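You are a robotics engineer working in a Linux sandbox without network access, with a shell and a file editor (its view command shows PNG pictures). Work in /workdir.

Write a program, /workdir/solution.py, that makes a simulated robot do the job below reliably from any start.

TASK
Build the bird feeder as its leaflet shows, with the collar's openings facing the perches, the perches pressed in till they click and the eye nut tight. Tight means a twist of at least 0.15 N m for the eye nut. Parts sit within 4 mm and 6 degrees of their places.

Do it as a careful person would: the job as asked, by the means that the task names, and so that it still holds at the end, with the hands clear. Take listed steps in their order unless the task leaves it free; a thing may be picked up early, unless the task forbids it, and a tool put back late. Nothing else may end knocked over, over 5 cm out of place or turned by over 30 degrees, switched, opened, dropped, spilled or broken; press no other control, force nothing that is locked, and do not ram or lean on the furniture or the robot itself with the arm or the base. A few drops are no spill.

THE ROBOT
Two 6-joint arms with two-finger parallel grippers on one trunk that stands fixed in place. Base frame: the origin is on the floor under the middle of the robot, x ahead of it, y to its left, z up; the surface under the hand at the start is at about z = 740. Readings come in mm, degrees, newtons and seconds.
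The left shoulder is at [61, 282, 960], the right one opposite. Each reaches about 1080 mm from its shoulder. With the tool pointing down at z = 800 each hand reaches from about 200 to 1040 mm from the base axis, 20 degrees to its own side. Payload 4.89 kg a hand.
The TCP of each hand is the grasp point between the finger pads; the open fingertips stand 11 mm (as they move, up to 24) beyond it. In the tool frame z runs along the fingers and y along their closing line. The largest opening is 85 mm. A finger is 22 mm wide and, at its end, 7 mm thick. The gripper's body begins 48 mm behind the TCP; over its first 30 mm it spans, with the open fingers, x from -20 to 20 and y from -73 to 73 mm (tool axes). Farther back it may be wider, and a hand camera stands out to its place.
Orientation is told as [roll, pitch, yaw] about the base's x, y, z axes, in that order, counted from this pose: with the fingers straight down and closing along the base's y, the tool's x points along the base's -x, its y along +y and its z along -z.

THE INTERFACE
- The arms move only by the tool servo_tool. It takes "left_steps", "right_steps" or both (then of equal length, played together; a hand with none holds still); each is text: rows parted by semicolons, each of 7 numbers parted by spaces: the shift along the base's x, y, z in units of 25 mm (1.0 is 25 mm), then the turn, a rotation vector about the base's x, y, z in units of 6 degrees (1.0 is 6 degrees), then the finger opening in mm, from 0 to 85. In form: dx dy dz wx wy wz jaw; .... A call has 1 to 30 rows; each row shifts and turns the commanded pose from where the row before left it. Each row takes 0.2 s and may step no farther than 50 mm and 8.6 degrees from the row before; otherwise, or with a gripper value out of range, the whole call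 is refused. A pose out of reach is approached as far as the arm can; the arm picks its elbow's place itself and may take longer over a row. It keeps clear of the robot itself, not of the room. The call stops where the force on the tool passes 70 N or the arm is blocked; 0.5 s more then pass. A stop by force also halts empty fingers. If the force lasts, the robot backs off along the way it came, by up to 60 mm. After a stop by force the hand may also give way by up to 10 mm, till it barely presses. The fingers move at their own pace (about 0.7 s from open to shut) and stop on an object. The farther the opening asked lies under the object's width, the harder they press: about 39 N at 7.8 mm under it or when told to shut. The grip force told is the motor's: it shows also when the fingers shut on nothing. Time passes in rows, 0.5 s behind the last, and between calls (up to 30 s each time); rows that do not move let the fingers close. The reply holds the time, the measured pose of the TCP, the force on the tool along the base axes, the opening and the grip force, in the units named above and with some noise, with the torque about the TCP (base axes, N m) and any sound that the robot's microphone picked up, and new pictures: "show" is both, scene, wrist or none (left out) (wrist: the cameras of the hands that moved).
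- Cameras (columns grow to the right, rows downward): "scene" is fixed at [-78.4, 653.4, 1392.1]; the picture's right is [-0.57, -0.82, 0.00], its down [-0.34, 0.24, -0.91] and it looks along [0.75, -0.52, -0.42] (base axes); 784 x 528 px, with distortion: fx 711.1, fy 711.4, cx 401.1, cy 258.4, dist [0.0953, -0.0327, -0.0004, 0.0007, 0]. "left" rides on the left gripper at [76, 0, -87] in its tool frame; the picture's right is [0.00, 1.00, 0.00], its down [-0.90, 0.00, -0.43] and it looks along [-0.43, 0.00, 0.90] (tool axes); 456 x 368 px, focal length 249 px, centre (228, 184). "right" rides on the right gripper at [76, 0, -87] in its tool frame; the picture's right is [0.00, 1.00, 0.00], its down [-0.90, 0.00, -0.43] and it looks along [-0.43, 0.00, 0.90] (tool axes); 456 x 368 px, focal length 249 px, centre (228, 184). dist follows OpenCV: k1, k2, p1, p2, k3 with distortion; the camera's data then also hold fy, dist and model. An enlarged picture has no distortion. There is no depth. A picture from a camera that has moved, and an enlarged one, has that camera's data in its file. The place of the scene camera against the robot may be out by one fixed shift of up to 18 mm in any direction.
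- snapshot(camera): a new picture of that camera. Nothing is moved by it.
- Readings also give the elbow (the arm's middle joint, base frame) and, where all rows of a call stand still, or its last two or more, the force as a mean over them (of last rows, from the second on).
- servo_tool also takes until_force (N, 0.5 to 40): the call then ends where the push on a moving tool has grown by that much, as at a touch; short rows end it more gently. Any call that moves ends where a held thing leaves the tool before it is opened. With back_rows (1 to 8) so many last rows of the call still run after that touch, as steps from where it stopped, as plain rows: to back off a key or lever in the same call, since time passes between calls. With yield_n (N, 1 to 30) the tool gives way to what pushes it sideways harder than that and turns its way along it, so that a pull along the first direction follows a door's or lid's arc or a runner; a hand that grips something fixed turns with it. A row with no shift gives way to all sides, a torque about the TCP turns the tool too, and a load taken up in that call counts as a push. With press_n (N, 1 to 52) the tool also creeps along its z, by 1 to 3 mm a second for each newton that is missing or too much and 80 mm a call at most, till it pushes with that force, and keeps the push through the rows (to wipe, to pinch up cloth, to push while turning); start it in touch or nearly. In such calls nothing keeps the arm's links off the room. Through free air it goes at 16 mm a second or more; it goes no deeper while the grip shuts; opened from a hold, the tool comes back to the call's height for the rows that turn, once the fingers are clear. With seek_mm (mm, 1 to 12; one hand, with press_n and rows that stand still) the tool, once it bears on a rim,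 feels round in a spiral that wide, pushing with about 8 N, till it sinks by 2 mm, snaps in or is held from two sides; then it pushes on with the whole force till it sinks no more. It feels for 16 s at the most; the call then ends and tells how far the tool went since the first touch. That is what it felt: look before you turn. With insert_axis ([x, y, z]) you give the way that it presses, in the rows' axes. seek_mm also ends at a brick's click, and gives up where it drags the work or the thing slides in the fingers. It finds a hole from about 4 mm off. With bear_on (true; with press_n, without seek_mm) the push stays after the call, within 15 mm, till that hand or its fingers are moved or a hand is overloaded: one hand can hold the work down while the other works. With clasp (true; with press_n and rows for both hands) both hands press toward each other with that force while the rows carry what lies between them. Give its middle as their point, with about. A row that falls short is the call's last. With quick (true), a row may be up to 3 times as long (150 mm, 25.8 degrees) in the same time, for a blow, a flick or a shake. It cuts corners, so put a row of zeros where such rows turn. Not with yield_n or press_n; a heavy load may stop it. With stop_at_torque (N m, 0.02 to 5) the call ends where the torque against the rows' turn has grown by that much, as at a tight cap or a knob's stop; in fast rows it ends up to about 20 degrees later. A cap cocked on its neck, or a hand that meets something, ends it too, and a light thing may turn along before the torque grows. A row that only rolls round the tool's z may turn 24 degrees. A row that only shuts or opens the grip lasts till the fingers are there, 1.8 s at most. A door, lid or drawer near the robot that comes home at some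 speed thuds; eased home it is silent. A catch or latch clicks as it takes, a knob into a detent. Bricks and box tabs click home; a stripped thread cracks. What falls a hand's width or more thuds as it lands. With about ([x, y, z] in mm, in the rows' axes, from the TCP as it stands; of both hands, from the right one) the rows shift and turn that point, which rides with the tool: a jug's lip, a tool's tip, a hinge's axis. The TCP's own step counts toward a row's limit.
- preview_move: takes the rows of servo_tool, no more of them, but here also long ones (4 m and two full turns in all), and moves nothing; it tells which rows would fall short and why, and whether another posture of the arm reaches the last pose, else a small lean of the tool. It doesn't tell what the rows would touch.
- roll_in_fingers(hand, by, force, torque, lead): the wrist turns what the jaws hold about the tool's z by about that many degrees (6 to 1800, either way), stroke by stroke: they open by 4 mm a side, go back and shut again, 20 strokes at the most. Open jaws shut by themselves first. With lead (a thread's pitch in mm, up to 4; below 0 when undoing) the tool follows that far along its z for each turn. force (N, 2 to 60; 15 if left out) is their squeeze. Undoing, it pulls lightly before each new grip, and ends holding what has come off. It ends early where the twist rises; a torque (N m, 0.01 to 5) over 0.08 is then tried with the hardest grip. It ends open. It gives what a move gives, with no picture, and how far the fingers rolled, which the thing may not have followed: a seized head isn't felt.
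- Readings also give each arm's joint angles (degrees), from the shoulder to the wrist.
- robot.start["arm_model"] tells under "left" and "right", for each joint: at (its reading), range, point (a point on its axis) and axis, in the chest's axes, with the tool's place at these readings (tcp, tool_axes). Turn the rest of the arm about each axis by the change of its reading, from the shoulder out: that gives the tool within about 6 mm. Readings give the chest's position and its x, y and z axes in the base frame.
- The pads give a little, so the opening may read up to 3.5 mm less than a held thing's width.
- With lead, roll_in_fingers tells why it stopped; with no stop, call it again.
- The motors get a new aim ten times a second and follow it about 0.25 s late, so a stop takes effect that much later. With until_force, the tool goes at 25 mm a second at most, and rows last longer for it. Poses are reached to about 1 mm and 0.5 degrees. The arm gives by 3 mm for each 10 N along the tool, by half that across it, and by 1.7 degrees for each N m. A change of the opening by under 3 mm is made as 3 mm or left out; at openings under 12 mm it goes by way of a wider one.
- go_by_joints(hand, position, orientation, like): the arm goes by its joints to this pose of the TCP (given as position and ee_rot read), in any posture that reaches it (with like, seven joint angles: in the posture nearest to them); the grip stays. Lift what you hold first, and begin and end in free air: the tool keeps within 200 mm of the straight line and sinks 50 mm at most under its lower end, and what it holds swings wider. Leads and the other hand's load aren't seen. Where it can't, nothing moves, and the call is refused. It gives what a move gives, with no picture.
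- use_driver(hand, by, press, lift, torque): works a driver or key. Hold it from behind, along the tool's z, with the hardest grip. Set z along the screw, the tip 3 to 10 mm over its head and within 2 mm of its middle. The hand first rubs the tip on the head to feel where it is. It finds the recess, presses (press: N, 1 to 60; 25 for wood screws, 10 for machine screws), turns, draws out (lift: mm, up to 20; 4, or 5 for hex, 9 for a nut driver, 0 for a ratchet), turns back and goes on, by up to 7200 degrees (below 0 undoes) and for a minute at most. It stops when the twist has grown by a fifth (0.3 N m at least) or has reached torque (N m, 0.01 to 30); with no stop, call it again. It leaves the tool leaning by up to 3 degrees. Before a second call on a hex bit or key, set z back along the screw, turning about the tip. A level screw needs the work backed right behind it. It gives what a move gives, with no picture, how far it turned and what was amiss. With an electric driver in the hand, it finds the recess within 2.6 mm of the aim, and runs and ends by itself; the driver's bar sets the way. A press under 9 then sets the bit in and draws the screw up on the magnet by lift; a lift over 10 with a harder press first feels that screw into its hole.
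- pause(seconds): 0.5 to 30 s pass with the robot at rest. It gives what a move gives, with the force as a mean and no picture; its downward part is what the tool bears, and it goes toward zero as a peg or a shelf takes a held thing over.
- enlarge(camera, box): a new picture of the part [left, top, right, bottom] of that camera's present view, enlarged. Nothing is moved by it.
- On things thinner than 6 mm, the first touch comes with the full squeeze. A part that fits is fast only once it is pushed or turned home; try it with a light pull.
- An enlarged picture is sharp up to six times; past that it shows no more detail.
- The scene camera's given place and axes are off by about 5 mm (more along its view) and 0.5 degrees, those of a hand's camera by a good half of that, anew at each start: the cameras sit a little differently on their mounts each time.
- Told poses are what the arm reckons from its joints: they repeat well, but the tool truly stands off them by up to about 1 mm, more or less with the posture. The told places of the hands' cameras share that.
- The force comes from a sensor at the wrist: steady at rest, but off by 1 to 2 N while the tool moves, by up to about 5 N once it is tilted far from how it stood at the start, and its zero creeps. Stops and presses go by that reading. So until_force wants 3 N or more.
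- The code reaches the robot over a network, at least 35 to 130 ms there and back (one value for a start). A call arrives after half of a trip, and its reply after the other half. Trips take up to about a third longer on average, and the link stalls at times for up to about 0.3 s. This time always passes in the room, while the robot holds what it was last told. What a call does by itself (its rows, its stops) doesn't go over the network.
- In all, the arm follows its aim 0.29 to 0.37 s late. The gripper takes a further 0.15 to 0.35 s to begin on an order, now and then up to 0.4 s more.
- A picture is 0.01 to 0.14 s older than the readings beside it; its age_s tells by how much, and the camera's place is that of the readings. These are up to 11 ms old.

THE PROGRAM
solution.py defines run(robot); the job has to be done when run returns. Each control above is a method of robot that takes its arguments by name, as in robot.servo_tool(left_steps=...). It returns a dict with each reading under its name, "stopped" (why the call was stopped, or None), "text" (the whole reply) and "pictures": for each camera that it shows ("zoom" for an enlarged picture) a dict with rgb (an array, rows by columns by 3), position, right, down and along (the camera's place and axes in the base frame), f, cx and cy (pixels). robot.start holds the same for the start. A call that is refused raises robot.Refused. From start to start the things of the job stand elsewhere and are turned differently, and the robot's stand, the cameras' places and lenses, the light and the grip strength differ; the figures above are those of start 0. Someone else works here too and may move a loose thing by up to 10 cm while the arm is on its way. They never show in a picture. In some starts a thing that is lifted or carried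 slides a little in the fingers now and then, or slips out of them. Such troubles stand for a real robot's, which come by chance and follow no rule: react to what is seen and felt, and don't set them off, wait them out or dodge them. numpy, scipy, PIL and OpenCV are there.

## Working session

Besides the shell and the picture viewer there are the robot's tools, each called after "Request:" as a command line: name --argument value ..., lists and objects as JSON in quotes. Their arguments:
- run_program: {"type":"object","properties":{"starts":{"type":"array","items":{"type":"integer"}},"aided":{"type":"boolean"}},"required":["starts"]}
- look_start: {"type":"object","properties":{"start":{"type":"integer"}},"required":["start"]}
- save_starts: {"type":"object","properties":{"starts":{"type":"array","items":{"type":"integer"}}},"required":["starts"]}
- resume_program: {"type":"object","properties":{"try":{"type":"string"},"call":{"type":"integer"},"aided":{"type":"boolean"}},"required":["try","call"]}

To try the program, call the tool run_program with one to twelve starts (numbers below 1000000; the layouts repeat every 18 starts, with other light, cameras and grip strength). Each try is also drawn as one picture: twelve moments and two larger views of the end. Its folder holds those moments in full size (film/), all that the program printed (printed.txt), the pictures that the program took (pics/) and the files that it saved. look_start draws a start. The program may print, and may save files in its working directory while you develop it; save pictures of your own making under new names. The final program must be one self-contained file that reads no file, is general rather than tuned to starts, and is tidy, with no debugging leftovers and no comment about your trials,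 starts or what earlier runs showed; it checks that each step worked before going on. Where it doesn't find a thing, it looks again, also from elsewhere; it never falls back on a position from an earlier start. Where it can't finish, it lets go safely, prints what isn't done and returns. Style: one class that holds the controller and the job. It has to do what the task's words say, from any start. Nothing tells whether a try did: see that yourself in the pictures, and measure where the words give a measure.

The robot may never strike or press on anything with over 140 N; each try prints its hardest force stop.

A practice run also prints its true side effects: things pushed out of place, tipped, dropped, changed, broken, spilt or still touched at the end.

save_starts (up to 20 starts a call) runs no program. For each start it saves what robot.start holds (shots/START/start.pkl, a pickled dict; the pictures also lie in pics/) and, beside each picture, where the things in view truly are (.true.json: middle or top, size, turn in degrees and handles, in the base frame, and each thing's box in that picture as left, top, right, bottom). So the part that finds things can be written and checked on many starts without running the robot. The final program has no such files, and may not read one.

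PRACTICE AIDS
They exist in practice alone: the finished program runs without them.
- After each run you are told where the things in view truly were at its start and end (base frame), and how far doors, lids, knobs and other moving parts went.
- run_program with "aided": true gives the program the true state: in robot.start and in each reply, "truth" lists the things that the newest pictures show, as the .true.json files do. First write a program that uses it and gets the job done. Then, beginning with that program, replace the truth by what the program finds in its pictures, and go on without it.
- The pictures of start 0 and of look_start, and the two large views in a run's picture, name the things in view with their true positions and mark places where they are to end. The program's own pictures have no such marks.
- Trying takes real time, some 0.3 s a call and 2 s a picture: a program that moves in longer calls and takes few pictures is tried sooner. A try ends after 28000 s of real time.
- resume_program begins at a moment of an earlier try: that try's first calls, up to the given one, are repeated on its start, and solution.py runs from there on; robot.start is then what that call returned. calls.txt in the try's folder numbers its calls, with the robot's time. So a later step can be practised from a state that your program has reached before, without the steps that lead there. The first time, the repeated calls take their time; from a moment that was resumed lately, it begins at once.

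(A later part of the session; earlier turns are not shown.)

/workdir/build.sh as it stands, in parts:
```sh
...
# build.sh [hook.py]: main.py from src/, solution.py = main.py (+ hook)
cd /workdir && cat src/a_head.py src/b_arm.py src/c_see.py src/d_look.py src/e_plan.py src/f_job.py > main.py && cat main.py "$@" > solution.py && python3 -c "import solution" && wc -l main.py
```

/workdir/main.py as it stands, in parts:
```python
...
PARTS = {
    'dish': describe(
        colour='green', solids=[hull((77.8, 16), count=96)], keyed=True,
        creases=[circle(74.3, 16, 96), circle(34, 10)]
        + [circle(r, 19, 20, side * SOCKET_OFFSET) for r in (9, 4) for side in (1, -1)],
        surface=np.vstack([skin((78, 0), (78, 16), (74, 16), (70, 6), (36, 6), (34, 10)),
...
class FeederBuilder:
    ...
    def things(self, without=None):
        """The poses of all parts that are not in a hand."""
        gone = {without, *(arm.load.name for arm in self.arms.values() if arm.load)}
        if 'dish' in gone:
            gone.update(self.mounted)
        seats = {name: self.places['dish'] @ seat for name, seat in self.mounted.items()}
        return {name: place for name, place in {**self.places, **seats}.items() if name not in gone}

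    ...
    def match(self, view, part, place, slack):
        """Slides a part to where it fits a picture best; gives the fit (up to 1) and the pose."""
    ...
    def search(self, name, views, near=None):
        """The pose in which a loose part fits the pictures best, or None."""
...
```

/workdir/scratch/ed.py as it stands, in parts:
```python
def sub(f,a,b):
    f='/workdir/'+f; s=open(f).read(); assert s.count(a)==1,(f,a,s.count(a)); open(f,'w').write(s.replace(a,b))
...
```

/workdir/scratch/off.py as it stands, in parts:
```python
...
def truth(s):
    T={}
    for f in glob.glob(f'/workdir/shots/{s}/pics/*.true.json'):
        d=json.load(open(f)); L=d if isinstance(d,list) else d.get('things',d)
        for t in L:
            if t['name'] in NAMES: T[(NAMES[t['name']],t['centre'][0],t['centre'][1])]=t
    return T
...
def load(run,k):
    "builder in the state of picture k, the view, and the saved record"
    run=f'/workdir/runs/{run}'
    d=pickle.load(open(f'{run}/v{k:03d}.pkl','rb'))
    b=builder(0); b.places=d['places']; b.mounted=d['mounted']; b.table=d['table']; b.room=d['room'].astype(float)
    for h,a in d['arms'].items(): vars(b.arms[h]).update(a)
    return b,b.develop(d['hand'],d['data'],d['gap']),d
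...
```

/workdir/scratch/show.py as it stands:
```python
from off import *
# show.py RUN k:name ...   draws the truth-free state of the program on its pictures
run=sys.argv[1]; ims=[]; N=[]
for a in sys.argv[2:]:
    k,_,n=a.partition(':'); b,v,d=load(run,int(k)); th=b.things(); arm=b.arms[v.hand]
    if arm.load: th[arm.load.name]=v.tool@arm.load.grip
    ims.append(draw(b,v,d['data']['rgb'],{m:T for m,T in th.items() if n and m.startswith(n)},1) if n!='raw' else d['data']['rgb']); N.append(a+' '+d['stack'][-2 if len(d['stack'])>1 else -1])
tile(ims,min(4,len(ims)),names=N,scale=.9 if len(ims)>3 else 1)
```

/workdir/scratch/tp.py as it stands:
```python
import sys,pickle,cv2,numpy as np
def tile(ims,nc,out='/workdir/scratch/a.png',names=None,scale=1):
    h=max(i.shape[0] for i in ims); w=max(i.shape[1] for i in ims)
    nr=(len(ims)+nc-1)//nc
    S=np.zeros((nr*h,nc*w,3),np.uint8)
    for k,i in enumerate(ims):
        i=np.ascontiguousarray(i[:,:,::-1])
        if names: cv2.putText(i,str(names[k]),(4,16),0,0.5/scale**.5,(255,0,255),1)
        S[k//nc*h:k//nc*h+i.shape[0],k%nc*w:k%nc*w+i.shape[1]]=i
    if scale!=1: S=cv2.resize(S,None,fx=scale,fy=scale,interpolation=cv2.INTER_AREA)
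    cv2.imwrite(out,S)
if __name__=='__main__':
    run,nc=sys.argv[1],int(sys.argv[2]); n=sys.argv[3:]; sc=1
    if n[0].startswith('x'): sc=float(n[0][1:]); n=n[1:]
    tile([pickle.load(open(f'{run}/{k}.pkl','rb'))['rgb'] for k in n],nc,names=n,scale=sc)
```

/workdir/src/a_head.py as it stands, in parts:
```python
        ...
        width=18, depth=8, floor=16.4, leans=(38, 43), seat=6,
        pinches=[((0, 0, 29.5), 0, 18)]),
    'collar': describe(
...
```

```bash
cd /workdir; cat dev/hook.py; cat dev/drop.py; cat scratch/off.py scratch/log.sh scratch/seg.sh; ls runs | tail -30
```

```text
# ======== development hook (not part of the final program)
import pickle, sys, time, traceback
np.set_printoptions(precision=1, suppress=True, linewidth=200)
NAMES = {'feeder dish': 'dish', 'seed cone': 'cone', 'port collar': 'collar', 'perch': 'perch', 'seed tube': 'tube',
         'tube top': 'top', 'rain roof': 'roof', 'eye nut': 'nut'}
class Proxy:
    def __init__(s, robot):
        s.robot = robot; s.start = robot.start; s.Refused = robot.Refused; s.last = None; s.calls = 0
    def __getattr__(s, name):
        f = getattr(s.robot, name)
        def call(**kw):
            s.last = f(**kw); s.calls += 1
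            h = s.last.get('heard')
            if h: print('   HEARD', h, 'call', s.calls)
            return s.last
        return call
class Debug(FeederBuilder):
    count = 0
    truth = []
    def develop(self, hand, data, gap):
        stack = [f.name for f in traceback.extract_stack()[:-2] if f.name not in ('persist', 'build', 'run', '<module>')]
        self.truth = self.robot.last.get('truth') or []
        pickle.dump(dict(hand=hand, data=dict(data), gap=gap, truth=self.truth, stack=stack[-5:], places=self.places, mounted=self.mounted,
                         arms={h: vars(a) for h, a in self.arms.items()}, table=self.table, room=self.room.astype(np.float16), call=self.robot.calls,
                         block=self.block, clutter=self.clutter), open('v%03d.pkl' % self.count, 'wb'))
        self.count += 1
        return super().develop(hand, data, gap)
    def error(self, part, place):
        kind = [k for k, p in PARTS.items() if p is part][0]
        mid = carry(place, (0, 0, {'dish': 89, 'perch': 18, 'nut': 20.7}.get(kind, part.middle[2])))
        near = [t for t in self.truth if NAMES.get(t['name']) == kind]
        tilt = np.degrees(np.arccos(np.clip(place[2, 2], -1, 1)))
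        text = '%s at %s yaw %.1f tilt %.1f' % (kind, mid, yaw_of(place), tilt)
        if near:
            t = min(near, key=lambda t: np.linalg.norm(mid - t['centre']))
            text += ' ERR %s dyaw %.1f truetilt %s' % (mid - t['centre'], wrapped(yaw_of(place) - t['yaw'], 90), t['tilt'])
        return text
    def fit(self, views, part, place, *a, **k):
        out, agreeing = super().fit(views, part, place, *a, **k)
        who = '/'.join(f.name for f in traceback.extract_stack()[-3:-1])
        self.agree.append(round(float(agreeing), 2))
        if 'fit_dish' not in who and 'fit_anyhow' not in who and 'genexpr' not in who and 'follow_load' not in who:
            print('   v%03d %s fit %.2f moved %s' % (self.count - 1, who, agreeing, (out - place)[:3, 3]), self.error(part, out))
        return out, agreeing
    agree = []
    def measure(self, hand, name):
        super().measure(hand, name)
        print('   MEASURED', hand, self.error(part_of(name), self.places[name]))
    def examine(self, hand, name):
        t = time.time(); views, place, agreeing = super().examine(hand, name)
        print('   v%03d EXAMINED %.2f rest %d %.0fs' % (self.count - 1, agreeing, self.at_rest(name, place), time.time() - t), self.error(part_of(name), place))
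        return views, place, agreeing
    def inspect(self, hand, name):
        self.agree = []
        try: super().inspect(hand, name)
        finally: print('   v%03d inspect agree' % (self.count - 1), sorted(self.agree[1 + (name != 'nut'):])[::-1][:4])
        print('   INSPECT', hand, self.mounted[name][:3, 3], 'rel yaw %.1f' % wrapped(yaw_of(self.mounted[name]), 180), self.error(part_of(name), self.things()[name]))
    def survey(self, *a):
        super().survey(*a)
        print('survey', ' '.join('%s(%d,%d)%s' % (n, *p[:2, 3], 'U' if p[2, 2] > .9 else 'L') for n, p in self.places.items()), len(self.clutter))
    def calibrate(self, h):
        super().calibrate(h); a = self.arms[h]
        print('calib', h, a.correction[:3, 3], np.round(turn_of(a.correction), 2).tolist(), 'table %.1f' % self.table)
    def take(self, name, way):
        print('TAKE', name, way.hand, 'cost %.1f' % way.cost, angles_of(way.tool), 'goal', way.goal[:3, 3], 'call', self.robot.calls, 't', self.reading['time_s'])
        super().take(name, way)
    def follow_load(self, hand):
        load = self.arms[hand].load; g = load.grip; self.agree = []
        slid = super().follow_load(hand)
        print('   v%03d GRIP' % (self.count - 1), self.agree, 'gap', self.gap(hand), self.error(part_of(load.name), self.measured(hand) @ g))
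        if load.grip is not g: print('   SLID %.1f' % slid, self.error(part_of(load.name), self.measured(hand) @ load.grip))
        return slid
    def lower(self, hand, tool, *a):
        short = super().lower(hand, tool, *a)
        print('   lower', tool[:2, 3], 'short %.1f' % short, self.force(hand))
        return short
    def use(self, control, **kw):
        n = self.clicks; before = self.reading
        r = super().use(control, **kw)
        if self.clicks > n: print('   CLICK at', [before[h + '_ft_force'][2] for h in HANDS])
        if 'press_n' in kw:
            h = 'left' if 'left_steps' in kw else 'right'
            print('   screw press', kw['press_n'], 'z', r[h + '_position'][2], 'yaw', r[h + '_ee_rot'][2], 'tz', r[h + '_wrist_torque'][2], 'gap', r[h + '_finger_gap'], 'STOP' * bool(r['stopped']))
        elif r.get('stopped') and 'until_force' not in kw: print('   STOPPED', r['stopped'])
        return r
    def report(self, trouble):
        super().report(trouble)
        print('   at call', self.robot.calls, 'picture', self.count, [f.name for f in traceback.extract_tb(trouble.__traceback__)][1:])
        if not isinstance(trouble, RuntimeError): print('BUG', traceback.format_exc())
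def run(robot):
    t = time.time()
    Debug(Proxy(robot)).build()
    print('real time %.0f' % (time.time() - t))
    print(' ' * 2600 + '.')

# ======== recovery test: lets go of each carried part once, on purpose (development only)
class Dropper(Debug):
    fuse = None; after = None; broken = False; t0 = time.time(); wanted = None
    def travel(self, hand, target, opening=None):
        load = self.arms[hand].load
        self.fuse = None
        if load and load.name == self.wanted and sys._getframe(1).f_code.co_name in ('insert', 'trial'):
            self.wanted = None
            far = np.linalg.norm((target - self.arms[hand].aim)[:2, 3])
            self.fuse = hand, target[:3, 3], self.dice.uniform(3, 50 if load.name == 'perch 2' else far)
        try: super().travel(hand, target, opening)
        finally: self.fuse = None
    def use(self, control, **kw):
        if time.time() - self.t0 > 3600: raise KeyboardInterrupt
        if self.fuse and self.fuse[0] + '_steps' in kw:
            hand, goal, near = self.fuse; rows = kw[hand + '_steps'].split(';')
            path = self.reading[hand + '_position'] + 25 * np.cumsum([np.array(r.split()[:3], float) for r in rows], 0)
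            hit = np.flatnonzero(np.linalg.norm((path - goal)[:, :2], axis=1) < near)
            if len(hit):
                n = int(hit[0]) + 1; rows += [' '.join(['0'] * 6 + rows[-1].split()[6:])] * 2; rows = rows[:30]
                load = self.arms[hand].load; self.fuse = None
                wide = min(self.gap(hand) + 14, 85)
                rows = rows[:max(n - 2, 0)] + [' '.join(r.split()[:6] + [str(wide)]) for r in rows[max(n - 2, 0):n + 2]]
                kw[hand + '_steps'] = ';'.join(rows)
                super().use(control, **kw)
                r = super().use(control, **{hand + '_steps': ';'.join(['0 0 0 0 0 0 0'] * 7)})
                print('DROPPED', load.name, 'from', load.origin[:3, 3], 'tool at', r[hand + '_position'], 'dish', self.places['dish'][:2, 3])
                r = dict(r, stopped='dropped'); self.after = load.name
                return r
        return super().use(control, **kw)
    def develop(self, hand, data, gap):
        view = super().develop(hand, data, gap)
        seen = [t for t in self.truth if self.after and NAMES.get(t['name']) == self.after.split()[0]]
        if len(seen) > str(self.after).startswith('perch'):
            self.landed = [(t['centre'], t['tilt'], int(np.hypot(*(t['centre'][:2] - self.places['dish'][:2, 3])))) for t in seen if not (t['name'] == 'perch' and t['tilt'] < 3 and len([u for u in seen if u['tilt'] >= 3]))]
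            print('LANDED', self.after, self.landed); self.after = None
        return view
    def trial(self, name):
        if self.troubled: self.measure(self.nearest('dish'), 'dish')
        way = self.fetch(name)
        if self.wanted:
            self.travel(way.hand, raised(way.goal @ inverse(self.arms[way.hand].load.grip), way.drop))
        self.put_aside(way.hand)
    def build(self):
        self.dice = np.random.default_rng(int(self.robot.start['pictures']['left']['rgb'].sum()) % 100000)
        self.persist(self.survey)
        for hand in HANDS: self.persist(self.calibrate, hand)
        self.persist(lambda: self.measure(self.nearest('nut'), 'nut'))
        self.persist(self.place_dish)
        for name in ORDER:
            self.wanted, self.landed, t, k = name, None, self.reading['time_s'], self.count
            try:
                self.persist(self.trial if self.broken and not name.startswith('perch') else self.mount, name, tries=6); ok = 'OK'
            except RuntimeError:
                ok = 'FAILED'; self.broken |= name in ('collar', 'tube', 'top', 'roof')
                self.clear_hands()
            print('RESULT', name, ok, 'undropped' if self.wanted or not self.landed and not self.after else self.landed, 'pics %d-%d' % (k, self.count), '%ds' % (self.reading['time_s'] - t))
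            self.after = None
        self.clear_hands()
        for hand in HANDS: self.park(hand)
TIME_LIMIT = 4000
def run(robot):
    t = time.time()
    try: Dropper(Proxy(robot)).build()
    except KeyboardInterrupt: print('OUT OF REAL TIME')
    print('real time %.0f' % (time.time() - t))
    print(' ' * 2600 + '.')
import sys,json,glob,pickle,time
sys.path.insert(0,'/workdir'); sys.path.insert(0,'/workdir/scratch')
from main import *
from tp import tile
np.set_printoptions(precision=2,suppress=True,linewidth=200)
NAMES={'feeder dish':'dish','seed cone':'cone','port collar':'collar','perch':'perch','seed tube':'tube','tube top':'top','rain roof':'roof','eye nut':'nut'}
def start(s): return pickle.load(open(f'/workdir/shots/{s}/start.pkl','rb'))
def builder(s): return FeederBuilder(SimpleNamespace(start=start(s)))
def truth(s):
    T={}
    for f in glob.glob(f'/workdir/shots/{s}/pics/*.true.json'):
        d=json.load(open(f)); L=d if isinstance(d,list) else d.get('things',d)
        for t in L:
            if t['name'] in NAMES: T[(NAMES[t['name']],t['centre'][0],t['centre'][1])]=t
    return T
def places(b,s):
    P={};k=0
    for (n,x,y),t in truth(s).items():
        part=PARTS[n]; m=np.array([x,y,0.])
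        if n=='perch': k+=1; P['perch %d'%k]=b.resting(part,part.rests[0],t['yaw'],m)
        elif n=='nut': P[n]=b.resting(part,part.rests[0],t['yaw']-90,m)
        else: P[n]=b.resting(part,part.rests[0],t['yaw'] if part.keyed else 0,m)
    return P
def draw(b,view,rgb,things,s=1,creases=True):
    im=cv2.resize(rgb,None,fx=s,fy=s,interpolation=cv2.INTER_CUBIC)
    op=cv2.resize(view.open,None,fx=s,fy=s)>.5; im[~op]=im[~op]*.6+np.array([0,0,100])
    for n,T in things.items():
        X=b.contour(view,part_of(n),T,creases)[0]
        for u in b.project(view,X): cv2.circle(im,tuple(np.round(((u+.5)*s-.5)*8).astype(int)),6,(255,0,255),-1,cv2.LINE_AA,3)
    return im
_B={}
def load(run,k):
    "builder in the state of picture k, the view, and the saved record"
    run=f'/workdir/runs/{run}'
    d=pickle.load(open(f'{run}/v{k:03d}.pkl','rb'))
    b=builder(0); b.places=d['places']; b.mounted=d['mounted']; b.table=d['table']; b.room=d['room'].astype(float)
    for h,a in d['arms'].items(): vars(b.arms[h]).update(a)
    return b,b.develop(d['hand'],d['data'],d['gap']),d
def paint(v):
    C={'green':(0,170,0),'red':(255,0,0),'yellow':(255,255,0),'black':(0,0,0),'pale':(200,220,255),'wood':(130,100,70)}
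    im=sum(v.colours[k][...,None]*np.array(c) for k,c in C.items())
    return np.clip(im*(0.4+0.6*v.open[...,None]),0,255).astype(np.uint8)
#!/bin/sh
# log.sh RUN pattern : short log
for d in /workdir/runs/$1*; do echo "== $(basename $d)"; grep -E "$2" $d/printed.txt | sed -E 's/ at \[[^]]*\]//; s/goal \[[^]]*\]//; s/  +/ /g' | cut -c1-${3:-150}; done
#!/bin/bash
# seg.sh RUN START "from" "to" [first] [count] [width]
echo "== $2 $4"; awk -v a="$3" -v n="RESULT $4" 'index($0,a){p=1} p{print} p&&index($0,n){exit}' /workdir/runs/$1_start$2/printed.txt | grep -E 'DROPPED|LANDED|Trouble|EXAMINED|TAKE|SLID|GRIP|lower|INSPECT|survey|BUG' | sed -E 's/  +/ /g; s/GRIP \[([^,]*,[^,]*,[^,]*)[^]]*\]/GRIP [\1]/; s/ call [0-9]+ t .*//; s/dyaw [^ ]* //' | cut -c1-${7:-125} | tail -n +${5:-1} | head -${6:-12}
022_start106
022_start107
022_start108
022_start109
022_start110
022_start111
023_start54
023_start55
023_start56
023_start57
023_start58
023_start59
023_start60
023_start61
023_start62
023_start63
023_start64
023_start65
024_start66
024_start67
024_start68
024_start69
024_start70
024_start71
024_start72
024_start73
024_start74
024_start75
024_start76
024_start77
```

```bash
cd /workdir/scratch; for s in 66 70 71 72 75; do echo "== $s"; awk '/DROPPED tube/{p=1} p{print} /RESULT tube/{exit}' ../runs/024_start$s/printed.txt | grep -E 'DROPPED|LANDED|Trouble|inspect agree|INSPECT|survey' | sed -E 's/  +/ /g' | cut -c1-170 | head -7; done
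```

```text
== 66
DROPPED tube from [ 708.2 -194.2 739.6] tool at [851.0, -188.5, 1037.4] dish [ 854.9 -189. ]
Trouble: the tube slipped out of the fingers.
LANDED tube [([742.0, -192.0, 774.0], 102, 112)]
 v181 inspect agree [0.83, 0.82, 0.82, 0.82]
 INSPECT right [-0.1 0. 43.1] rel yaw -89.8 tube at [ 854.3 -188.1 832.8] yaw 0.0 tilt 0.9 ERR [112.3 3.9 58.8] dyaw 36.0 truetilt 102
Trouble: the fingers did not get hold of the tube.
 v187 inspect agree [0.88, 0.87, 0.87, 0.83]
== 70
DROPPED tube from [ 897.9 -248.3 739.5] tool at [853.1, -114.5, 1035.2] dish [848.1 -91.8]
Trouble: the tube slipped out of the fingers.
LANDED tube [([947.0, -271.0, 765.0], 90, 204)]
 v163 inspect agree [0.97, 0.97, 0.41, 0.38]
 INSPECT right [ 0.7 -0.1 42.6] rel yaw 22.8 tube at [847.8 -91.8 832.4] yaw -0.0 tilt 0.9 ERR [-99.2 179.2 67.4] dyaw -39.0 truetilt 90
Trouble: the fingers did not get hold of the tube.
 v169 inspect agree [0.99, 0.99, 0.46, 0.42]
== 71
DROPPED tube from [ 997.1 -123.8 739.5] tool at [807.5, -190.2, 1035.9] dish [ 810.7 -188.6]
Trouble: the tube slipped out of the fingers.
LANDED tube [([910.0, -191.0, 776.0], 104, 99)]
 v187 inspect agree [0.86, 0.86, 0.41, 0.38]
 INSPECT right [ 0.7 0.3 43.2] rel yaw 87.9 tube at [ 811.1 -188.5 833.4] yaw -15.0 tilt 1.3 ERR [-98.9 2.5 57.4] dyaw 36.0 truetilt 104
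Trouble: the fingers did not get hold of the tube.
 v193 inspect agree [0.95, 0.95, 0.45, 0.39]
== 72
DROPPED tube from [685. -84.9 739.2] tool at [828.1, 27.8, 1035.9] dish [833.8 25.8]
Trouble: the tube slipped out of the fingers.
LANDED tube [([766.0, -119.0, 765.0], 90, 159)]
 v193 inspect agree [0.98, 0.98, 0.45, 0.44]
 INSPECT left [ 2.5 1.2 37.4] rel yaw 12.5 tube at [835.8 28.2 827.5] yaw -0.0 tilt 2.8 ERR [ 69.8 147.2 62.5] dyaw 13.0 truetilt 90
Trouble: the fingers did not get hold of the tube.
 v199 inspect agree [0.96, 0.96, 0.41, 0.4]
== 75
DROPPED tube from [723. -47.3 739. ] tool at [848.2, -144.5, 1034.4] dish [ 870.2 -157.4]
Trouble: the tube slipped out of the fingers.
LANDED tube [([707.0, -80.0, 765.0], 90, 180)]
 v159 inspect agree [0.99, 0.99, 0.47, 0.41]
 INSPECT right [-0.3 -0.2 44.1] rel yaw 59.5 tube at [ 870.9 -157.5 834.1] yaw -0.0 tilt 0.9 ERR [163.9 -77.5 69.1] dyaw 15.0 truetilt 90
Trouble: the fingers did not get hold of the tube.
 v165 inspect agree [1.0, 1.0, 0.47, 0.43]
```

```bash
cd /workdir/scratch; cat > t_insp.py <<'E'
from off import *
import os,re
for run in sorted(os.listdir('/workdir/runs')):
    if run[:3] not in sys.argv[1].split(','): continue
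    log=open(f'/workdir/runs/{run}/printed.txt').read().splitlines()
    for i,l in enumerate(log):
        m=re.match(r'\s+v(\d+) inspect agree (.*)',l)
        if not m: continue
        nxt=log[i+1]
        mm=re.search(r'rel yaw \S+ (\w+) at \[([^]]*)\]',nxt)
        if not mm: continue
        name=mm.group(1); k=int(m.group(1))
        if name in sys.argv[2].split(','):
            try: b,v,d=load(run,k)
            except Exception as e: continue
            names=[n for n in b.mounted if n.startswith(name)]
            if not names: continue
            P=b.things()[names[-1]]; part=PARTS[name]
            print(run,k,name,m.group(2),'match %.2f'%b.match(v,part,P,6)[0], re.search(r'ERR (\[[^]]*\])',nxt).group(1) if 'ERR' in nxt else '')
E
python3 t_insp.py 024,023,022 tube,top,roof,cone 2>&1 | awk '!s[$1 $3]++' | head -50
```

```text
022_start103 72 tube [0.98, 0.97, 0.75, 0.75] match 0.74 [ 0.1  0.5 -0.8]
023_start65 43 cone [0.96, 0.93, 0.93, 0.92] match 0.97 [-0.3  0.3 -0.8]
024_start66 181 tube [0.83, 0.82, 0.82, 0.82] match 0.00 [112.3   3.9  58.8]
024_start69 189 tube [0.98, 0.98, 0.44, 0.41] match 0.00 [-233.  -126.4  808. ]
024_start70 163 tube [0.97, 0.97, 0.41, 0.38] match 0.00 [-99.2 179.2  67.4]
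024_start71 187 tube [0.86, 0.86, 0.41, 0.38] match 0.02 [-98.9   2.5  57.4]
024_start72 193 tube [0.98, 0.98, 0.45, 0.44] match 0.00 [ 69.8 147.2  62.5]
024_start75 159 tube [0.99, 0.99, 0.47, 0.41] match 0.00 [163.9 -77.5  69.1]
```

```bash
cd /workdir/scratch; python3 t_insp.py 022 collar,perch,nut 2>&1 | awk '{for(i=1;i<=NF;i++) if($i=="match") print $3, $(i+1)}' | sort | awk '{a[$1]=a[$1]" "$2} END{for(k in a) print k, a[k]}'
```

```text
nut  0.70 0.75 0.77 0.77 0.78 0.79 0.79 0.79 0.80 0.81 0.81 0.82
perch  0.23 0.31 0.32 0.34 0.45 0.54 0.56 0.62 0.68 0.68 0.73 0.74 0.74 0.77 0.77 0.79 0.80 0.80 0.80 0.83 0.83 0.83 0.86 0.90 0.94
collar  0.60 0.62 0.63 0.63 0.64 0.66 0.67 0.69 0.69 0.70 0.72 0.75 0.75 0.76 0.76
```

```bash
cd /workdir/scratch; for s in 68 71 76 66; do ./seg.sh 024 $s "DROPPED cone" cone 1 9 150; done; ./seg.sh 024 72 "DROPPED top" top 1 8 150;  cat t_in.py t_lie.py
```

```text
== 68 cone
DROPPED cone from [709. -23.9 738.5] tool at [754.4, 23.1, 962.1] dish [850.3 90. ]
Trouble: the cone slipped out of the fingers.
LANDED cone [([756.0, 81.0, 753.0], 112, 94)]
 v034 EXAMINED 0.98 rest 1 17s cone at [756. 79.8 752.6] yaw 57.2 tilt 112.1 ERR [-0. -1.2 -0.4] truetilt 112
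 v039 EXAMINED 0.99 rest 1 16s cone at [755.9 80.8 752.4] yaw 56.6 tilt 111.8 ERR [-0.1 -0.2 -0.6] truetilt 112
Trouble: the arms find no way to fit the cone.
 v046 EXAMINED 0.96 rest 1 18s cone at [756.1 79.8 752.6] yaw 57.4 tilt 111.5 ERR [ 0.1 -1.2 -0.4] truetilt 112
 v051 EXAMINED 0.98 rest 1 24s cone at [755.6 80.5 753. ] yaw 56.6 tilt 111.9 ERR [-0.4 -0.5 -0. ] truetilt 112
Trouble: the arms find no way to fit the cone.
== 71 cone
DROPPED cone from [985.8 34.7 738.4] tool at [917.8, -34.3, 960.5] dish [ 810.1 -187.7]
Trouble: the cone slipped out of the fingers.
LANDED cone [([960.0, -4.0, 753.0], 112, 237)]
 v029 EXAMINED 0.96 rest 1 22s cone at [960.1 -5.6 752. ] yaw -107.9 tilt 111.8 ERR [ 0.1 -1.6 -1. ] truetilt 112
 v034 EXAMINED 0.98 rest 1 12s cone at [959.3 -4.6 752.4] yaw -108.3 tilt 111.7 ERR [-0.7 -0.6 -0.6] truetilt 112
TAKE cone right cost 23.2 [-22.8 -35. 77.6] goal [750. -50. 740.]
Trouble: the fingers did not get hold of the cone.
 v042 EXAMINED 0.94 rest 1 15s cone at [964.2 -2.4 751.9] yaw -104.5 tilt 111.9 ERR [-0.8 -1.4 -1.1] truetilt 112
 v047 EXAMINED 0.96 rest 1 18s cone at [963.7 -1.6 751.8] yaw -104.5 tilt 112.2 ERR [-1.3 -0.6 -1.2] truetilt 112
== 76 cone
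DROPPED cone from [777.5 135.8 738.8] tool at [799.2, 46.9, 962.6] dish [ 860.3 -121.6]
Trouble: the cone slipped out of the fingers.
LANDED cone [([770.0, 84.0, 753.0], 112, 224)]
 v034 EXAMINED 0.95 rest 1 12s cone at [770.2 84.2 751.9] yaw -12.0 tilt 111.5 ERR [ 0.2 0.2 -1.1] truetilt 112
 v039 EXAMINED 0.91 rest 1 13s cone at [770.2 82.9 752.2] yaw -11.9 tilt 111.2 ERR [ 0.2 -1.1 -0.8] truetilt 112
TAKE cone right cost 19.9 [ 22.3 32.7 -171.9] goal [732.5 -76.6 759.7]
Trouble: the fingers did not get hold of the cone.
 v047 EXAMINED 0.92 rest 1 22s cone at [770.4 84.2 751.8] yaw -12.1 tilt 111.3 ERR [ 0.4 0.2 -1.2] truetilt 112
TAKE cone left cost 19.7 [-22.2 -32.7 8. ] goal [ 716.5 -118.8 759.7]
== 66 cone
DROPPED cone from [ 685.2 -370.4 738.6] tool at [846.2, -183.6, 984.5] dish [ 854.9 -188.9]
Trouble: the cone slipped out of the fingers.
LANDED cone [([822.0, -230.0, 761.0], 3, 52)]
Trouble: the cone is not in its place.
 v034 EXAMINED 0.94 rest 0 17s cone at [ 822.3 -228.7 760.4] yaw 0.4 tilt 2.6 ERR [ 0.3 1.3 -0.6] truetilt 3
TAKE cone right cost 3.5 [ -0. -38. 60.] goal [ 740. -120. 740.]
Trouble: the cone is not where it was.
 v042 EXAMINED 0.93 rest 0 25s cone at [ 822.2 -228.8 760.6] yaw 4.6 tilt 2.7 ERR [ 0.2 1.2 -0.4] truetilt 3
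TAKE cone right cost 3.4 [ -0. -38. 60.] goal [ 740. -120. 740.]
== 72 top
DROPPED top from [920.9 166.4 738.5] tool at [833.3, 35.1, 967.5] dish [838.6 33.3]
Trouble: the top slipped out of the fingers.
LANDED top [([882.0, 121.0, 756.0], 159, 97)]
 v228 EXAMINED 0.96 rest 0 21s top at [881.7 121.9 755.3] yaw 117.2 tilt 160.2 ERR [-0.3 0.9 -0.7] truetilt 159
TAKE top left cost 19.8 [ -7. -18.8 -90.9] goal [752.4 240. 766.9]
 v230 GRIP [0.9] gap 58.0 top at [880.8 122.1 773.2] yaw 117.2 tilt 160.2 ERR [-0.2 1.1 -0.8] truetilt 159
 lower [756.7 241.7] short 2.8 [ 1.1 -0.5 1. ]
 v235 EXAMINED 0.95 rest 0 19s top at [751.8 252.6 746.3] yaw 71.0 tilt 179.9 ERR [-0.2 1.6 -0.7] truetilt 180
from off import *
# t_in.py SEED N part : planning for a part that has fallen into the dish
rng=np.random.default_rng(int(sys.argv[1])); name=sys.argv[3].replace('_',' '); part=part_of(name)
def field(P,b):
    r=np.hypot(P[:,0],P[:,1]); h=np.interp(r,[0,31.9,32,34,34.5,70,74,78,78.1],[6,6,10,10,6,6,16,16,0])
    for x in (58,-58): h=np.where(np.hypot(P[:,0]-x,P[:,1])<9,19,h)
    h=np.where(r<4,178,h)
    if 'collar' in b.mounted: h=np.where(r<29,46,h)
    if 'tube' in b.mounted: h=np.where(r<25,134,h)
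    for n,s in b.mounted.items():
        if n.startswith('perch'): h=np.where((np.abs(P[:,0]-s[0,3])<6)&(np.abs(P[:,1])<30),47,h)
    return h
ok=0
for trial in range(int(sys.argv[2])):
    s=int(rng.integers(18))
    b=builder(s); b.places=places(b,s); b.find_block()
    top=((b.cells[...,0]>615)&(b.cells[...,0]<1200)&(b.cells[...,1]>-560)&(b.cells[...,1]<370)).astype(np.uint8)
    b.room=10*cv2.distanceTransform(top,cv2.DIST_L2,5)
    if not b.can_finish(b.places['dish']): b.places['dish']=b.dish_goal()
    for n in ORDER[:ORDER.index(name)]:
        b.mounted[n]=pose(({'perch 1':58,'perch 2':-58}.get(n,0),0,part_of(n).seat)); del b.places[n]
    if name.startswith('perch'): b.holes=[b.places[name][:3,3].copy()]
    com=np.array([0,0,{'perch':25,'cone':9,'nut':10}.get(name.split()[0],part.middle[2])])
    def drop(v):
        T=pose((v[0],v[1],0),(0,0,v[2]))@pose(turn=(0,v[3],0))@pose(turn=(0,0,v[4]))@pose(-com); P=carry(T,part.surface)
        z=(field(P,b)-P[:,2]).max(); return z,raised(T,z)
    while True:
        a=rng.uniform(0,360); r=rng.uniform(35,68); v=np.array([r*cosine(a),r*sine(a),rng.uniform(0,360),rng.uniform(70,120),0]); z,T=drop(v)
        for k in range(500):
            w=v+rng.normal(0,1,5)*(.6,.6,2,4,4); z2,T2=drop(w)
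            if z2<z-.02: v,z,T=w,z2,T2
        if z<25+10*(name=='collar') and np.hypot(*v[:2])<70: break
    b.places[name]=b.places["dish"]@T; b.fallen.add(name); t=time.time(); w=b.next_move(name); ok+=bool(w)
    print(s,v.round(),'z %.0f'%z,w and (w.hand,round(w.cost,1),w.point,w.opening,angles_of(w.tool).round(),round(tilt_of(w.goal)),w.final),'%.0fs'%(time.time()-t),flush=True)
    if not w and len(sys.argv)>4:
        place=b.places[name]; cloud=b.obstacles(name); rows=[]; top=carry(place,part.surface)[:,2].max()
        for g,hand in itertools.product(b.fallen_grasps(name,place),HANDS):
            r=b.links(hand,g.tool)[:2]
            if r[0]>4 and r[1]>0:
                c=np.r_[b.clearances(hand,g.tool,min(g.opening,85),cloud),b.clearances(hand,g.tool,g.width,cloud)[0]+1]
                rows.append((np.minimum(c,1).sum()-12,hand,g.point,g.opening,angles_of(g.tool).round(),c[[0,1,2,3,4,-1]].round(1),b.strain(hand,g.tool,min(g.opening,85),cloud,25)))
        for r in sorted(rows,key=lambda r:-r[0])[:2]: print('       %.1f'%r[0],*r[1:])
print('ok',ok)
from off import *
# t_lie.py SEED N part : planning for a part that lies somewhere near its start place
rng=np.random.default_rng(int(sys.argv[1])); name=sys.argv[3].replace('_',' ')
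for trial in range(int(sys.argv[2])):
    s=int(rng.integers(18))
    b=builder(s); b.places=places(b,s); b.find_block()
    top=((b.cells[...,0]>615)&(b.cells[...,0]<1200)&(b.cells[...,1]>-560)&(b.cells[...,1]<370)).astype(np.uint8)
    b.room=10*cv2.distanceTransform(top,cv2.DIST_L2,5)
    if not b.can_finish(b.places['dish']): b.places['dish']=b.dish_goal()
    for n in ORDER[:ORDER.index(name)]:
        b.mounted[n]=pose(({'perch 1':58,'perch 2':-58}.get(n,0),0,part_of(n).seat)); del b.places[n]
    part=part_of(name); rest=[r for r in part.rests if r[0]%180][0]; home=b.places[name][:3,3]
    if len(sys.argv)>4: rest=(180,0,0)
    b.fallen.add(name)
    if name.startswith('perch'): b.holes=[home.copy()]
    while True:
        T=b.resting(part,rest,rng.uniform(-180,180),home+rng.normal(0,60,3)); S=carry(T,part.surface); C=b.obstacles(name)
        if S[:,0].min()>620 and min(np.linalg.norm(C[:,:2]-p[:2],axis=1).min() for p in S[::5])>5 and np.linalg.norm((T-b.places['dish'])[:2,3])>90: break
    if name=='tube' and T[2,2]<.5*T[0,2]: T=turned(part,T)
    b.places[name]=T; t=time.time(); o=''
    for k in range(4):
        w=b.next_move(name)
        if not w:
            o+='FAIL'
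            for other in [x for x in ORDER if x!=name and x in b.places]:
                if np.linalg.norm((b.places[other]-b.places[name])[:3,3])<170:
                    P=b.places.pop(other); h=b.next_move(name); b.places[other]=P
                    if h: o+=' helps:%s(%s)'%(other,bool(b.staging(other,b.places[name][:3,3])))
            o+=' near:'+str(sorted((int(np.linalg.norm((P-b.places[name])[:2,3])),x) for x,P in b.things(name).items())[:2])+' block %d'%np.linalg.norm(b.block[:,:2]-b.places[name][:2,3],axis=1).min()
            break
        o+='%s%.0f>%.0f '%(w.hand[0],w.cost,tilt_of(w.goal))
        if w.final: break
        b.places[name]=b.settled(name,w.goal) if not (name in PERCHES and upright(w.goal)) else w.goal
    print(s,T[:2,3].round(),'h%4d %s %.0fs'%(heading_of(T,rest),o,time.time()-t),flush=True)
```

```bash
cd /workdir/scratch; cat ed.py; python3 - <<'E'
from ed import *
sub('a_head.py',"pinches=[((0, 0, 29.5), 0, 18)]),","pinches=[((0, 0, 8), 0, 39), ((0, 0, 29.5), 0, 18)]),")
E
cd ..; ./build.sh; cd scratch; nproc; for s in 1 2 3; do python3 t_lie.py $s 6 cone > o$s.txt & done; wait; cat o1.txt o2.txt o3.txt
```

```text
def sub(f,a,b):
    f='/workdir/'+f; s=open(f).read(); assert s.count(a)==1,(f,a,s.count(a)); open(f,'w').write(s.replace(a,b))
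def method(f,name,text):
    "replace a whole method"
    import re
    f='/workdir/'+f; s=open(f).read()
    m=re.search(r'(    @staticmethod\n)?    def %s\(.*?(?=\n    def |\n    @staticmethod|\n    # ----|\n\ndef |\Z)'%name,s,re.S); assert m,name
    open(f,'w').write(s[:m.start()]+(text.strip('\n')+'\n' if text.strip() else '')+s[m.end()+(0 if text.strip() else 1):]+('\n' if m.end()==len(s) else ''))
1773 main.py
2
8 [940.  29.] h 162 l3>0 l2>0  2s
9 [743. 360.] h -27 l3>0 r3>0  2s
1 [ 721. -264.] h  91 r3>0 r2>0  2s
0 [1006.   14.] h -70 l18>112 l3>0 r3>0  5s
16 [993.  59.] h -85 l14>112 r6>0 r3>0  5s
3 [675. -55.] h 173 l3>0 l3>0  1s
15 [ 954. -304.] h -72 r12>0 r2>0  2s
4 [757. 170.] h  82 l4>0 l3>0  3s
3 [794.  35.] h  22 l8>0 l3>0  2s
11 [754. 293.] h -27 l3>0 r3>0  1s
6 [ 694. -132.] h  99 r11>0 r3>0  2s
7 [671.  12.] h -33 r4>0 r3>0  2s
14 [735. -45.] h -94 r3>0 r3>0  3s
1 [ 711. -220.] h-139 r3>0 r2>0  3s
11 [747. 270.] h  85 l3>0 l3>0  2s
10 [802.  26.] h  70 l3>0 r3>0  3s
16 [978. 107.] h -66 l6>112 l3>0 l3>0  8s
5 [684.  84.] h  98 l3>0 l3>0  1sTraceback (most recent call last):
  File "<stdin>", line 2, in <module>
  File "/workdir/scratch/ed.py", line 2, in sub
    f='/workdir/'+f; s=open(f).read(); assert s.count(a)==1,(f,a,s.count(a)); open(f,'w').write(s.replace(a,b))
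                       ~~~~^^^
FileNotFoundError: [Errno 2] No such file or directory: '/workdir/a_head.py'
```

```bash
cd /workdir/scratch; python3 - <<'E'
from ed import *
sub('src/a_head.py',"pinches=[((0, 0, 29.5), 0, 18)]),","pinches=[((0, 0, 29.5), 0, 18), ((0, 0, 6), 0, 39)]),")
E
cd ..; ./build.sh; cd scratch; for s in 1 2 3; do python3 t_lie.py $s 6 cone > o$s.txt & done; wait; cat o1.txt o2.txt o3.txt; cat t_why.py
```

```text
1773 main.py
8 [940.  29.] h 162 l3>0 l2>0  2s
9 [743. 360.] h -27 l3>0 r3>0  2s
1 [ 721. -264.] h  91 r3>0 r2>0  4s
0 [1006.   14.] h -70 l15>112 l3>0 r3>0  8s
16 [993.  59.] h -85 l11>112 r4>0 r3>0  7s
3 [675. -55.] h 173 l3>0 l3>0  2s
15 [ 954. -304.] h -72 r9>0 r2>0  2s
4 [757. 170.] h  82 l4>0 l3>0  4s
3 [794.  35.] h  22 l8>0 l3>0  3s
11 [754. 293.] h -27 l3>0 r3>0  2s
6 [ 694. -132.] h  99 r5>0 r3>0  4s
7 [671.  12.] h -33 r4>0 r3>0  4s
14 [735. -45.] h -94 r3>0 r3>0  5s
1 [ 711. -220.] h-139 r3>0 r2>0  4s
11 [747. 270.] h  85 l3>0 l3>0  3s
10 [802.  26.] h  70 l3>0 r3>0  4s
16 [978. 107.] h -66 l5>112 l3>0 l3>0  14s
5 [684.  84.] h  98 l3>0 l3>0  2s
from off import *
# t_why.py RUN k name : why no way; state of picture k, after examine of k-2..k
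run,k,name=sys.argv[1],int(sys.argv[2]),sys.argv[3].replace('_',' '); part=part_of(name)
b,_,d=load(run,k+1); b.block=d['block']; b.clutter=d['clutter']; b.holes=[]; b.fallen.add(name)
for a in b.arms.values(): a.load=None
place=b.places[name]; print(carry(place,part.middle),'tilt %.0f'%tilt_of(place),'bar z %.2f'%place[2,1],b.at_rest(name,place), {n:T[:2,3].round() for n,T in b.things().items()})
cloud=b.obstacles(name); top=carry(place,part.surface)[:,2].max(); rows=[]
for g,hand in itertools.product(b.fallen_grasps(name,place),HANDS):
    c=np.r_[b.clearances(hand,g.tool,min(g.opening,85),cloud),b.clearances(hand,g.tool,g.width,cloud)[0]+1]; r=b.links(hand,g.tool)[:2]
    if r[0]>4 and r[1]>0: rows.append((c.min(),hand,g.point,g.opening,angles_of(g.tool).round(),int(c.argmin()),c[[0,1,-1]].round(1),b.strain(hand,g.tool,min(g.opening,85),cloud,top+12-g.tool[2,3]+10)))
for r in sorted(rows,key=lambda r:-r[0])[:6]: print('  %.1f'%r[0],*r[1:])
t=time.time(); w=b.next_move(name); print(w and (w.hand,w.cost,w.point,angles_of(w.tool),w.goal[:3,3],tilt_of(w.goal),w.final),'%.0fs'%(time.time()-t))
```

```bash
cd /workdir/scratch; (python3 t_why.py 024_start68 39 cone | tail -3 > o1.txt &  python3 t_why.py 024_start71 34 cone | tail -2 > o2.txt; wait); python3 t_why.py 024_start76 39 cone | tail -2; cat o1.txt o2.txt;  ./seg.sh 024 72 "DROPPED top" top 8 8 150
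```

```text
  5.9 right (0, 0, 6) 45 [  20.   18. -178.] 0 [ 5.9 20.5  7.1] 2.41671424191331
('right', np.float64(16.613416789819507), (0, 0, 6), array([-19.84, -20.07, 167.61]), array([720., -80., 740.]), np.float64(0.0), False) 1s
  2.5 left (0, 0, 6) 54 [  -0.   36. -123.] 0 [ 2.5 19.2  2.9] 1.50597289396236
  2.5 right (0, 0, 6) 54 [  -0.   36. -123.] 0 [ 2.5 19.2  2.9] 2.373549545759939
('left', np.float64(13.32334797982769), (0, 0, 6), array([  -0.  ,  -20.  , -123.43]), array([740., -80., 740.]), np.float64(0.0), False) 2s
  3.2 left (0, 0, 6) 54 [-19.  -1.  64.] 0 [ 3.2 19.9  4.2] 3.5168898814530016
('right', np.float64(23.237541063570095), (0, 0, 29.5), array([-22.84, -35.02,  77.63]), array([750., -50., 740.]), np.float64(0.0), False) 1s
== 72 top
 v235 EXAMINED 0.95 rest 0 19s top at [751.8 252.6 746.3] yaw 71.0 tilt 179.9 ERR [-0.2 1.6 -0.7] truetilt 180
TAKE top left cost 7.7 [ -0. -44. 30.] goal [756.1 243.5 769. ]
Trouble: the fingers met something on the way to the top.
 v242 EXAMINED 0.97 rest 0 16s top at [751.8 252.5 746.4] yaw -0.2 tilt 179.8 ERR [-0.2 1.5 -0.6] truetilt 180
TAKE top left cost 7.8 [ 0. -44. -0.] goal [756.1 243.5 769. ]
Trouble: the fingers met something on the way to the top.
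 v249 EXAMINED 0.97 rest 0 11s top at [752.1 252.4 746. ] yaw 3.1 tilt 179.6 ERR [ 0.1 1.4 -1. ] truetilt 180
TAKE top left cost 8.2 [ 0. -44. -30.] goal [756.1 243.5 769. ]
```

```bash
cd /workdir/runs/024_start72; grep -n -A3 'TAKE top left cost 7.7' printed.txt | cut -c1-200; n=$(grep 'TAKE top left cost 7.7' printed.txt | sed -E 's/.*call ([0-9]+).*/\1/'); grep -E "^ *($((n+3))|$((n+4))|$((n+5))|$((n+6)))\b" calls.txt | sed -E 's/(.{150}).*(.{250})$/\1 ... \2/'; cd ../../scratch; python3 show.py 024_start72 236:top 243:top
```

```text
275:TAKE top left cost 7.7 [ -0. -44.  30.] goal [756.1 243.5 769. ] call 746 t 1430.7
276-   v236 take/take fit 0.79 moved [ 0.  -0.  -0.5] top at [751.8 252.6 745.7] yaw 70.7 tilt 179.8 ERR [-0.2  1.6 -1.3] dyaw -30.3 truetilt 180
277-Trouble: the fingers met something on the way to the top.
278-   at call 750 picture 237 ['trial', 'fetch', 'lift', 'take', 'take']
--
313:TAKE top left cost 7.7 [ -0. -44.  30.] goal [756.1 243.5 769. ] call 848 t 1706.4
314-   v271 take/take fit 0.99 moved [-0.  -0.2 -0.2] top at [721.9 260.2 746.2] yaw 2.0 tilt 179.6 ERR [-0.1  1.2 -0.8] dyaw -3.0 truetilt 180
315-Trouble: the fingers met something on the way to the top.
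316-   at call 852 picture 272 ['trial', 'fetch', 'lift', 'take', 'take']bash: 746
848: arithmetic syntax error in expression (error token is "848")
```

View /workdir/scratch/a.png

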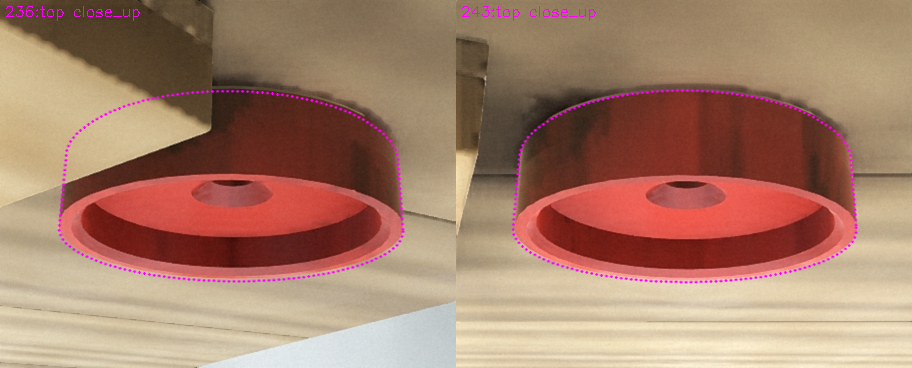

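```bash
cd /workdir/scratch; python3 - <<'E'
from off import *
b,v,d=load('024_start72',236)
B=d['block']; print(B.mean(0), B.min(0), B.max(0))
for t in d['truth']: print(t['name'],t.get('centre'),t.get('size'),t.get('yaw'))
b,v,d=load('024_start72',230)
for t in d['truth']: print(t['name'],t.get('centre'),t.get('size'),t.get('yaw'))
E
grep -E "^ *(748|749|750|751)\b" ../runs/024_start72/calls.txt | sed -E 's/(.{150}).*(.{250})$/\1 ... \2/'
```

```text
[834.71 120.46 756.  ] [775.52  53.56 756.  ] [893.91 187.36 756.  ]
feeder dish [838.0, 32.0, 829.0] [156.0, 156.0, 178.0] -12.0
seed cone [838.0, 32.0, 760.0] [39.0, 39.0, 28.0] -32.0
port collar [838.0, 32.0, 766.0] [58.0, 58.0, 40.0] 28.0
seed tube [766.0, -119.0, 765.0] [50.0, 50.0, 100.0] 167.0
tube top [752.0, 251.0, 747.0] [58.0, 58.0, 14.0] -79.0
rain roof [866.0, -305.0, 758.0] [120.0, 120.0, 37.0] 115.0
perch [782.0, 44.0, 768.0] [14.0, 60.0, 36.0] 168.0
perch [895.0, 20.0, 768.0] [14.0, 60.0, 36.0] -12.0
eye nut [678.0, 36.0, 749.0] [30.0, 25.0, 42.0] 61.0
perch block [764.0, 181.0, 748.0] [50.0, 130.0, 16.0] -111.0
feeder dish [838.0, 32.0, 829.0] [156.0, 156.0, 178.0] -12.0
seed cone [838.0, 32.0, 760.0] [39.0, 39.0, 28.0] -32.0
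port collar [838.0, 32.0, 766.0] [58.0, 58.0, 40.0] 28.0
seed tube [766.0, -119.0, 765.0] [50.0, 50.0, 100.0] 167.0
tube top [881.0, 121.0, 774.0] [58.0, 58.0, 14.0] 131.0
rain roof [866.0, -305.0, 758.0] [120.0, 120.0, 37.0] 115.0
perch [782.0, 44.0, 768.0] [14.0, 60.0, 36.0] 168.0
perch [895.0, 20.0, 768.0] [14.0, 60.0, 36.0] -12.0
eye nut [678.0, 36.0, 749.0] [30.0, 25.0, 42.0] 61.0
perch block [764.0, 181.0, 748.0] [50.0, 130.0, 16.0] -111.0
leaflet [1153.0, 19.0, 873.0] [420.0, 193.0, 265.0] -84.0
748 1452.7 s servo_tool
749 1452.7 s enlarge
750 1454.6 s servo_tool
751 1456.1 s servo_tool
```

```bash
cd /workdir/scratch; grep -E 'RESULT perch' ../runs/024_start*/printed.txt | grep FAILED | cut -c1-200; ./seg.sh 024 66 "DROPPED perch 1" "perch 1" 1 12 150; grep -m2 -A1 'TAKE cone right cost 3' ../runs/024_start66/printed.txt | cut -c1-160; python3 - <<'E'
from off import *
for s in range(4):
    P=[np.array(t['centre']) for (n,x,y),t in truth(s).items() if n=='perch']; print(len(P),np.linalg.norm(P[0]-P[-1]))
E
```

```text
../runs/024_start66/printed.txt:RESULT perch 1 FAILED [([837.0, -133.0, 764.0], 0, 60), ([859.0, 59.0, 764.0], 0, 249)] pics 97-131 246s
../runs/024_start66/printed.txt:RESULT perch 2 FAILED [([765.0, -399.0, 747.0], 90, 228)] pics 131-172 255s
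== 66 perch 1
DROPPED perch 1 from [798.3 95.2 745. ] tool at [840.5, -199.9, 983.3] dish [ 855.8 -190.4]
Trouble: the perch 1 slipped out of the fingers.
LANDED perch 1 [([837.0, -133.0, 764.0], 0, 60), ([859.0, 59.0, 764.0], 0, 249)]
Trouble: the perch 1 is not in its place.
 v112 EXAMINED 0.87 rest 1 63s perch at [ 837.6 -131.7 762.2] yaw 110.8 tilt 0.1 ERR [ 0.6 1.3 -1.8] truetilt 0
Trouble: the arms find no way to fit the perch 1.
 v118 EXAMINED 0.90 rest 1 64s perch at [ 837.4 -131.9 763. ] yaw -68.3 tilt 0.0 ERR [ 0.4 1.1 -1. ] truetilt 0
Trouble: the arms find no way to fit the perch 1.
 v124 EXAMINED 0.92 rest 1 58s perch at [ 837.5 -131.8 762.4] yaw -69.5 tilt 0.1 ERR [ 0.5 1.2 -1.6] truetilt 0
Trouble: the arms find no way to fit the perch 1.
 v130 EXAMINED 0.92 rest 1 61s perch at [ 837.3 -131.7 762.7] yaw -68.9 tilt 0.1 ERR [ 0.3 1.3 -1.3] truetilt 0
Trouble: the arms find no way to fit the perch 1.
TAKE cone right cost 3.5 [ -0. -38.  60.] goal [ 740. -120.  740.] call 93 t 136.7
   v035 take/take fit 0.53 moved [ 4.3  7.2 -3.6] cone at [ 826.6 -221.5  756.8] yaw 1.1 tilt 2.7 ERR [ 4.6  8.5 -4.2] dyaw -33.9 truetilt 3
--
TAKE cone right cost 3.4 [ -0. -38.  60.] goal [ 740. -120.  740.] call 116 t 171.5
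   v043 take/take fit 0.53 moved [ 4.3  6.8 -3.7] cone at [ 826.5 -222.   756.9] yaw 5.1 tilt 2.8 ERR [ 4.5  8.  -4.1] dyaw -29.9 truetilt 3
2 70.57619995437555
2 70.3420215802759
2 69.40461079784254
2 69.35416353759881
```

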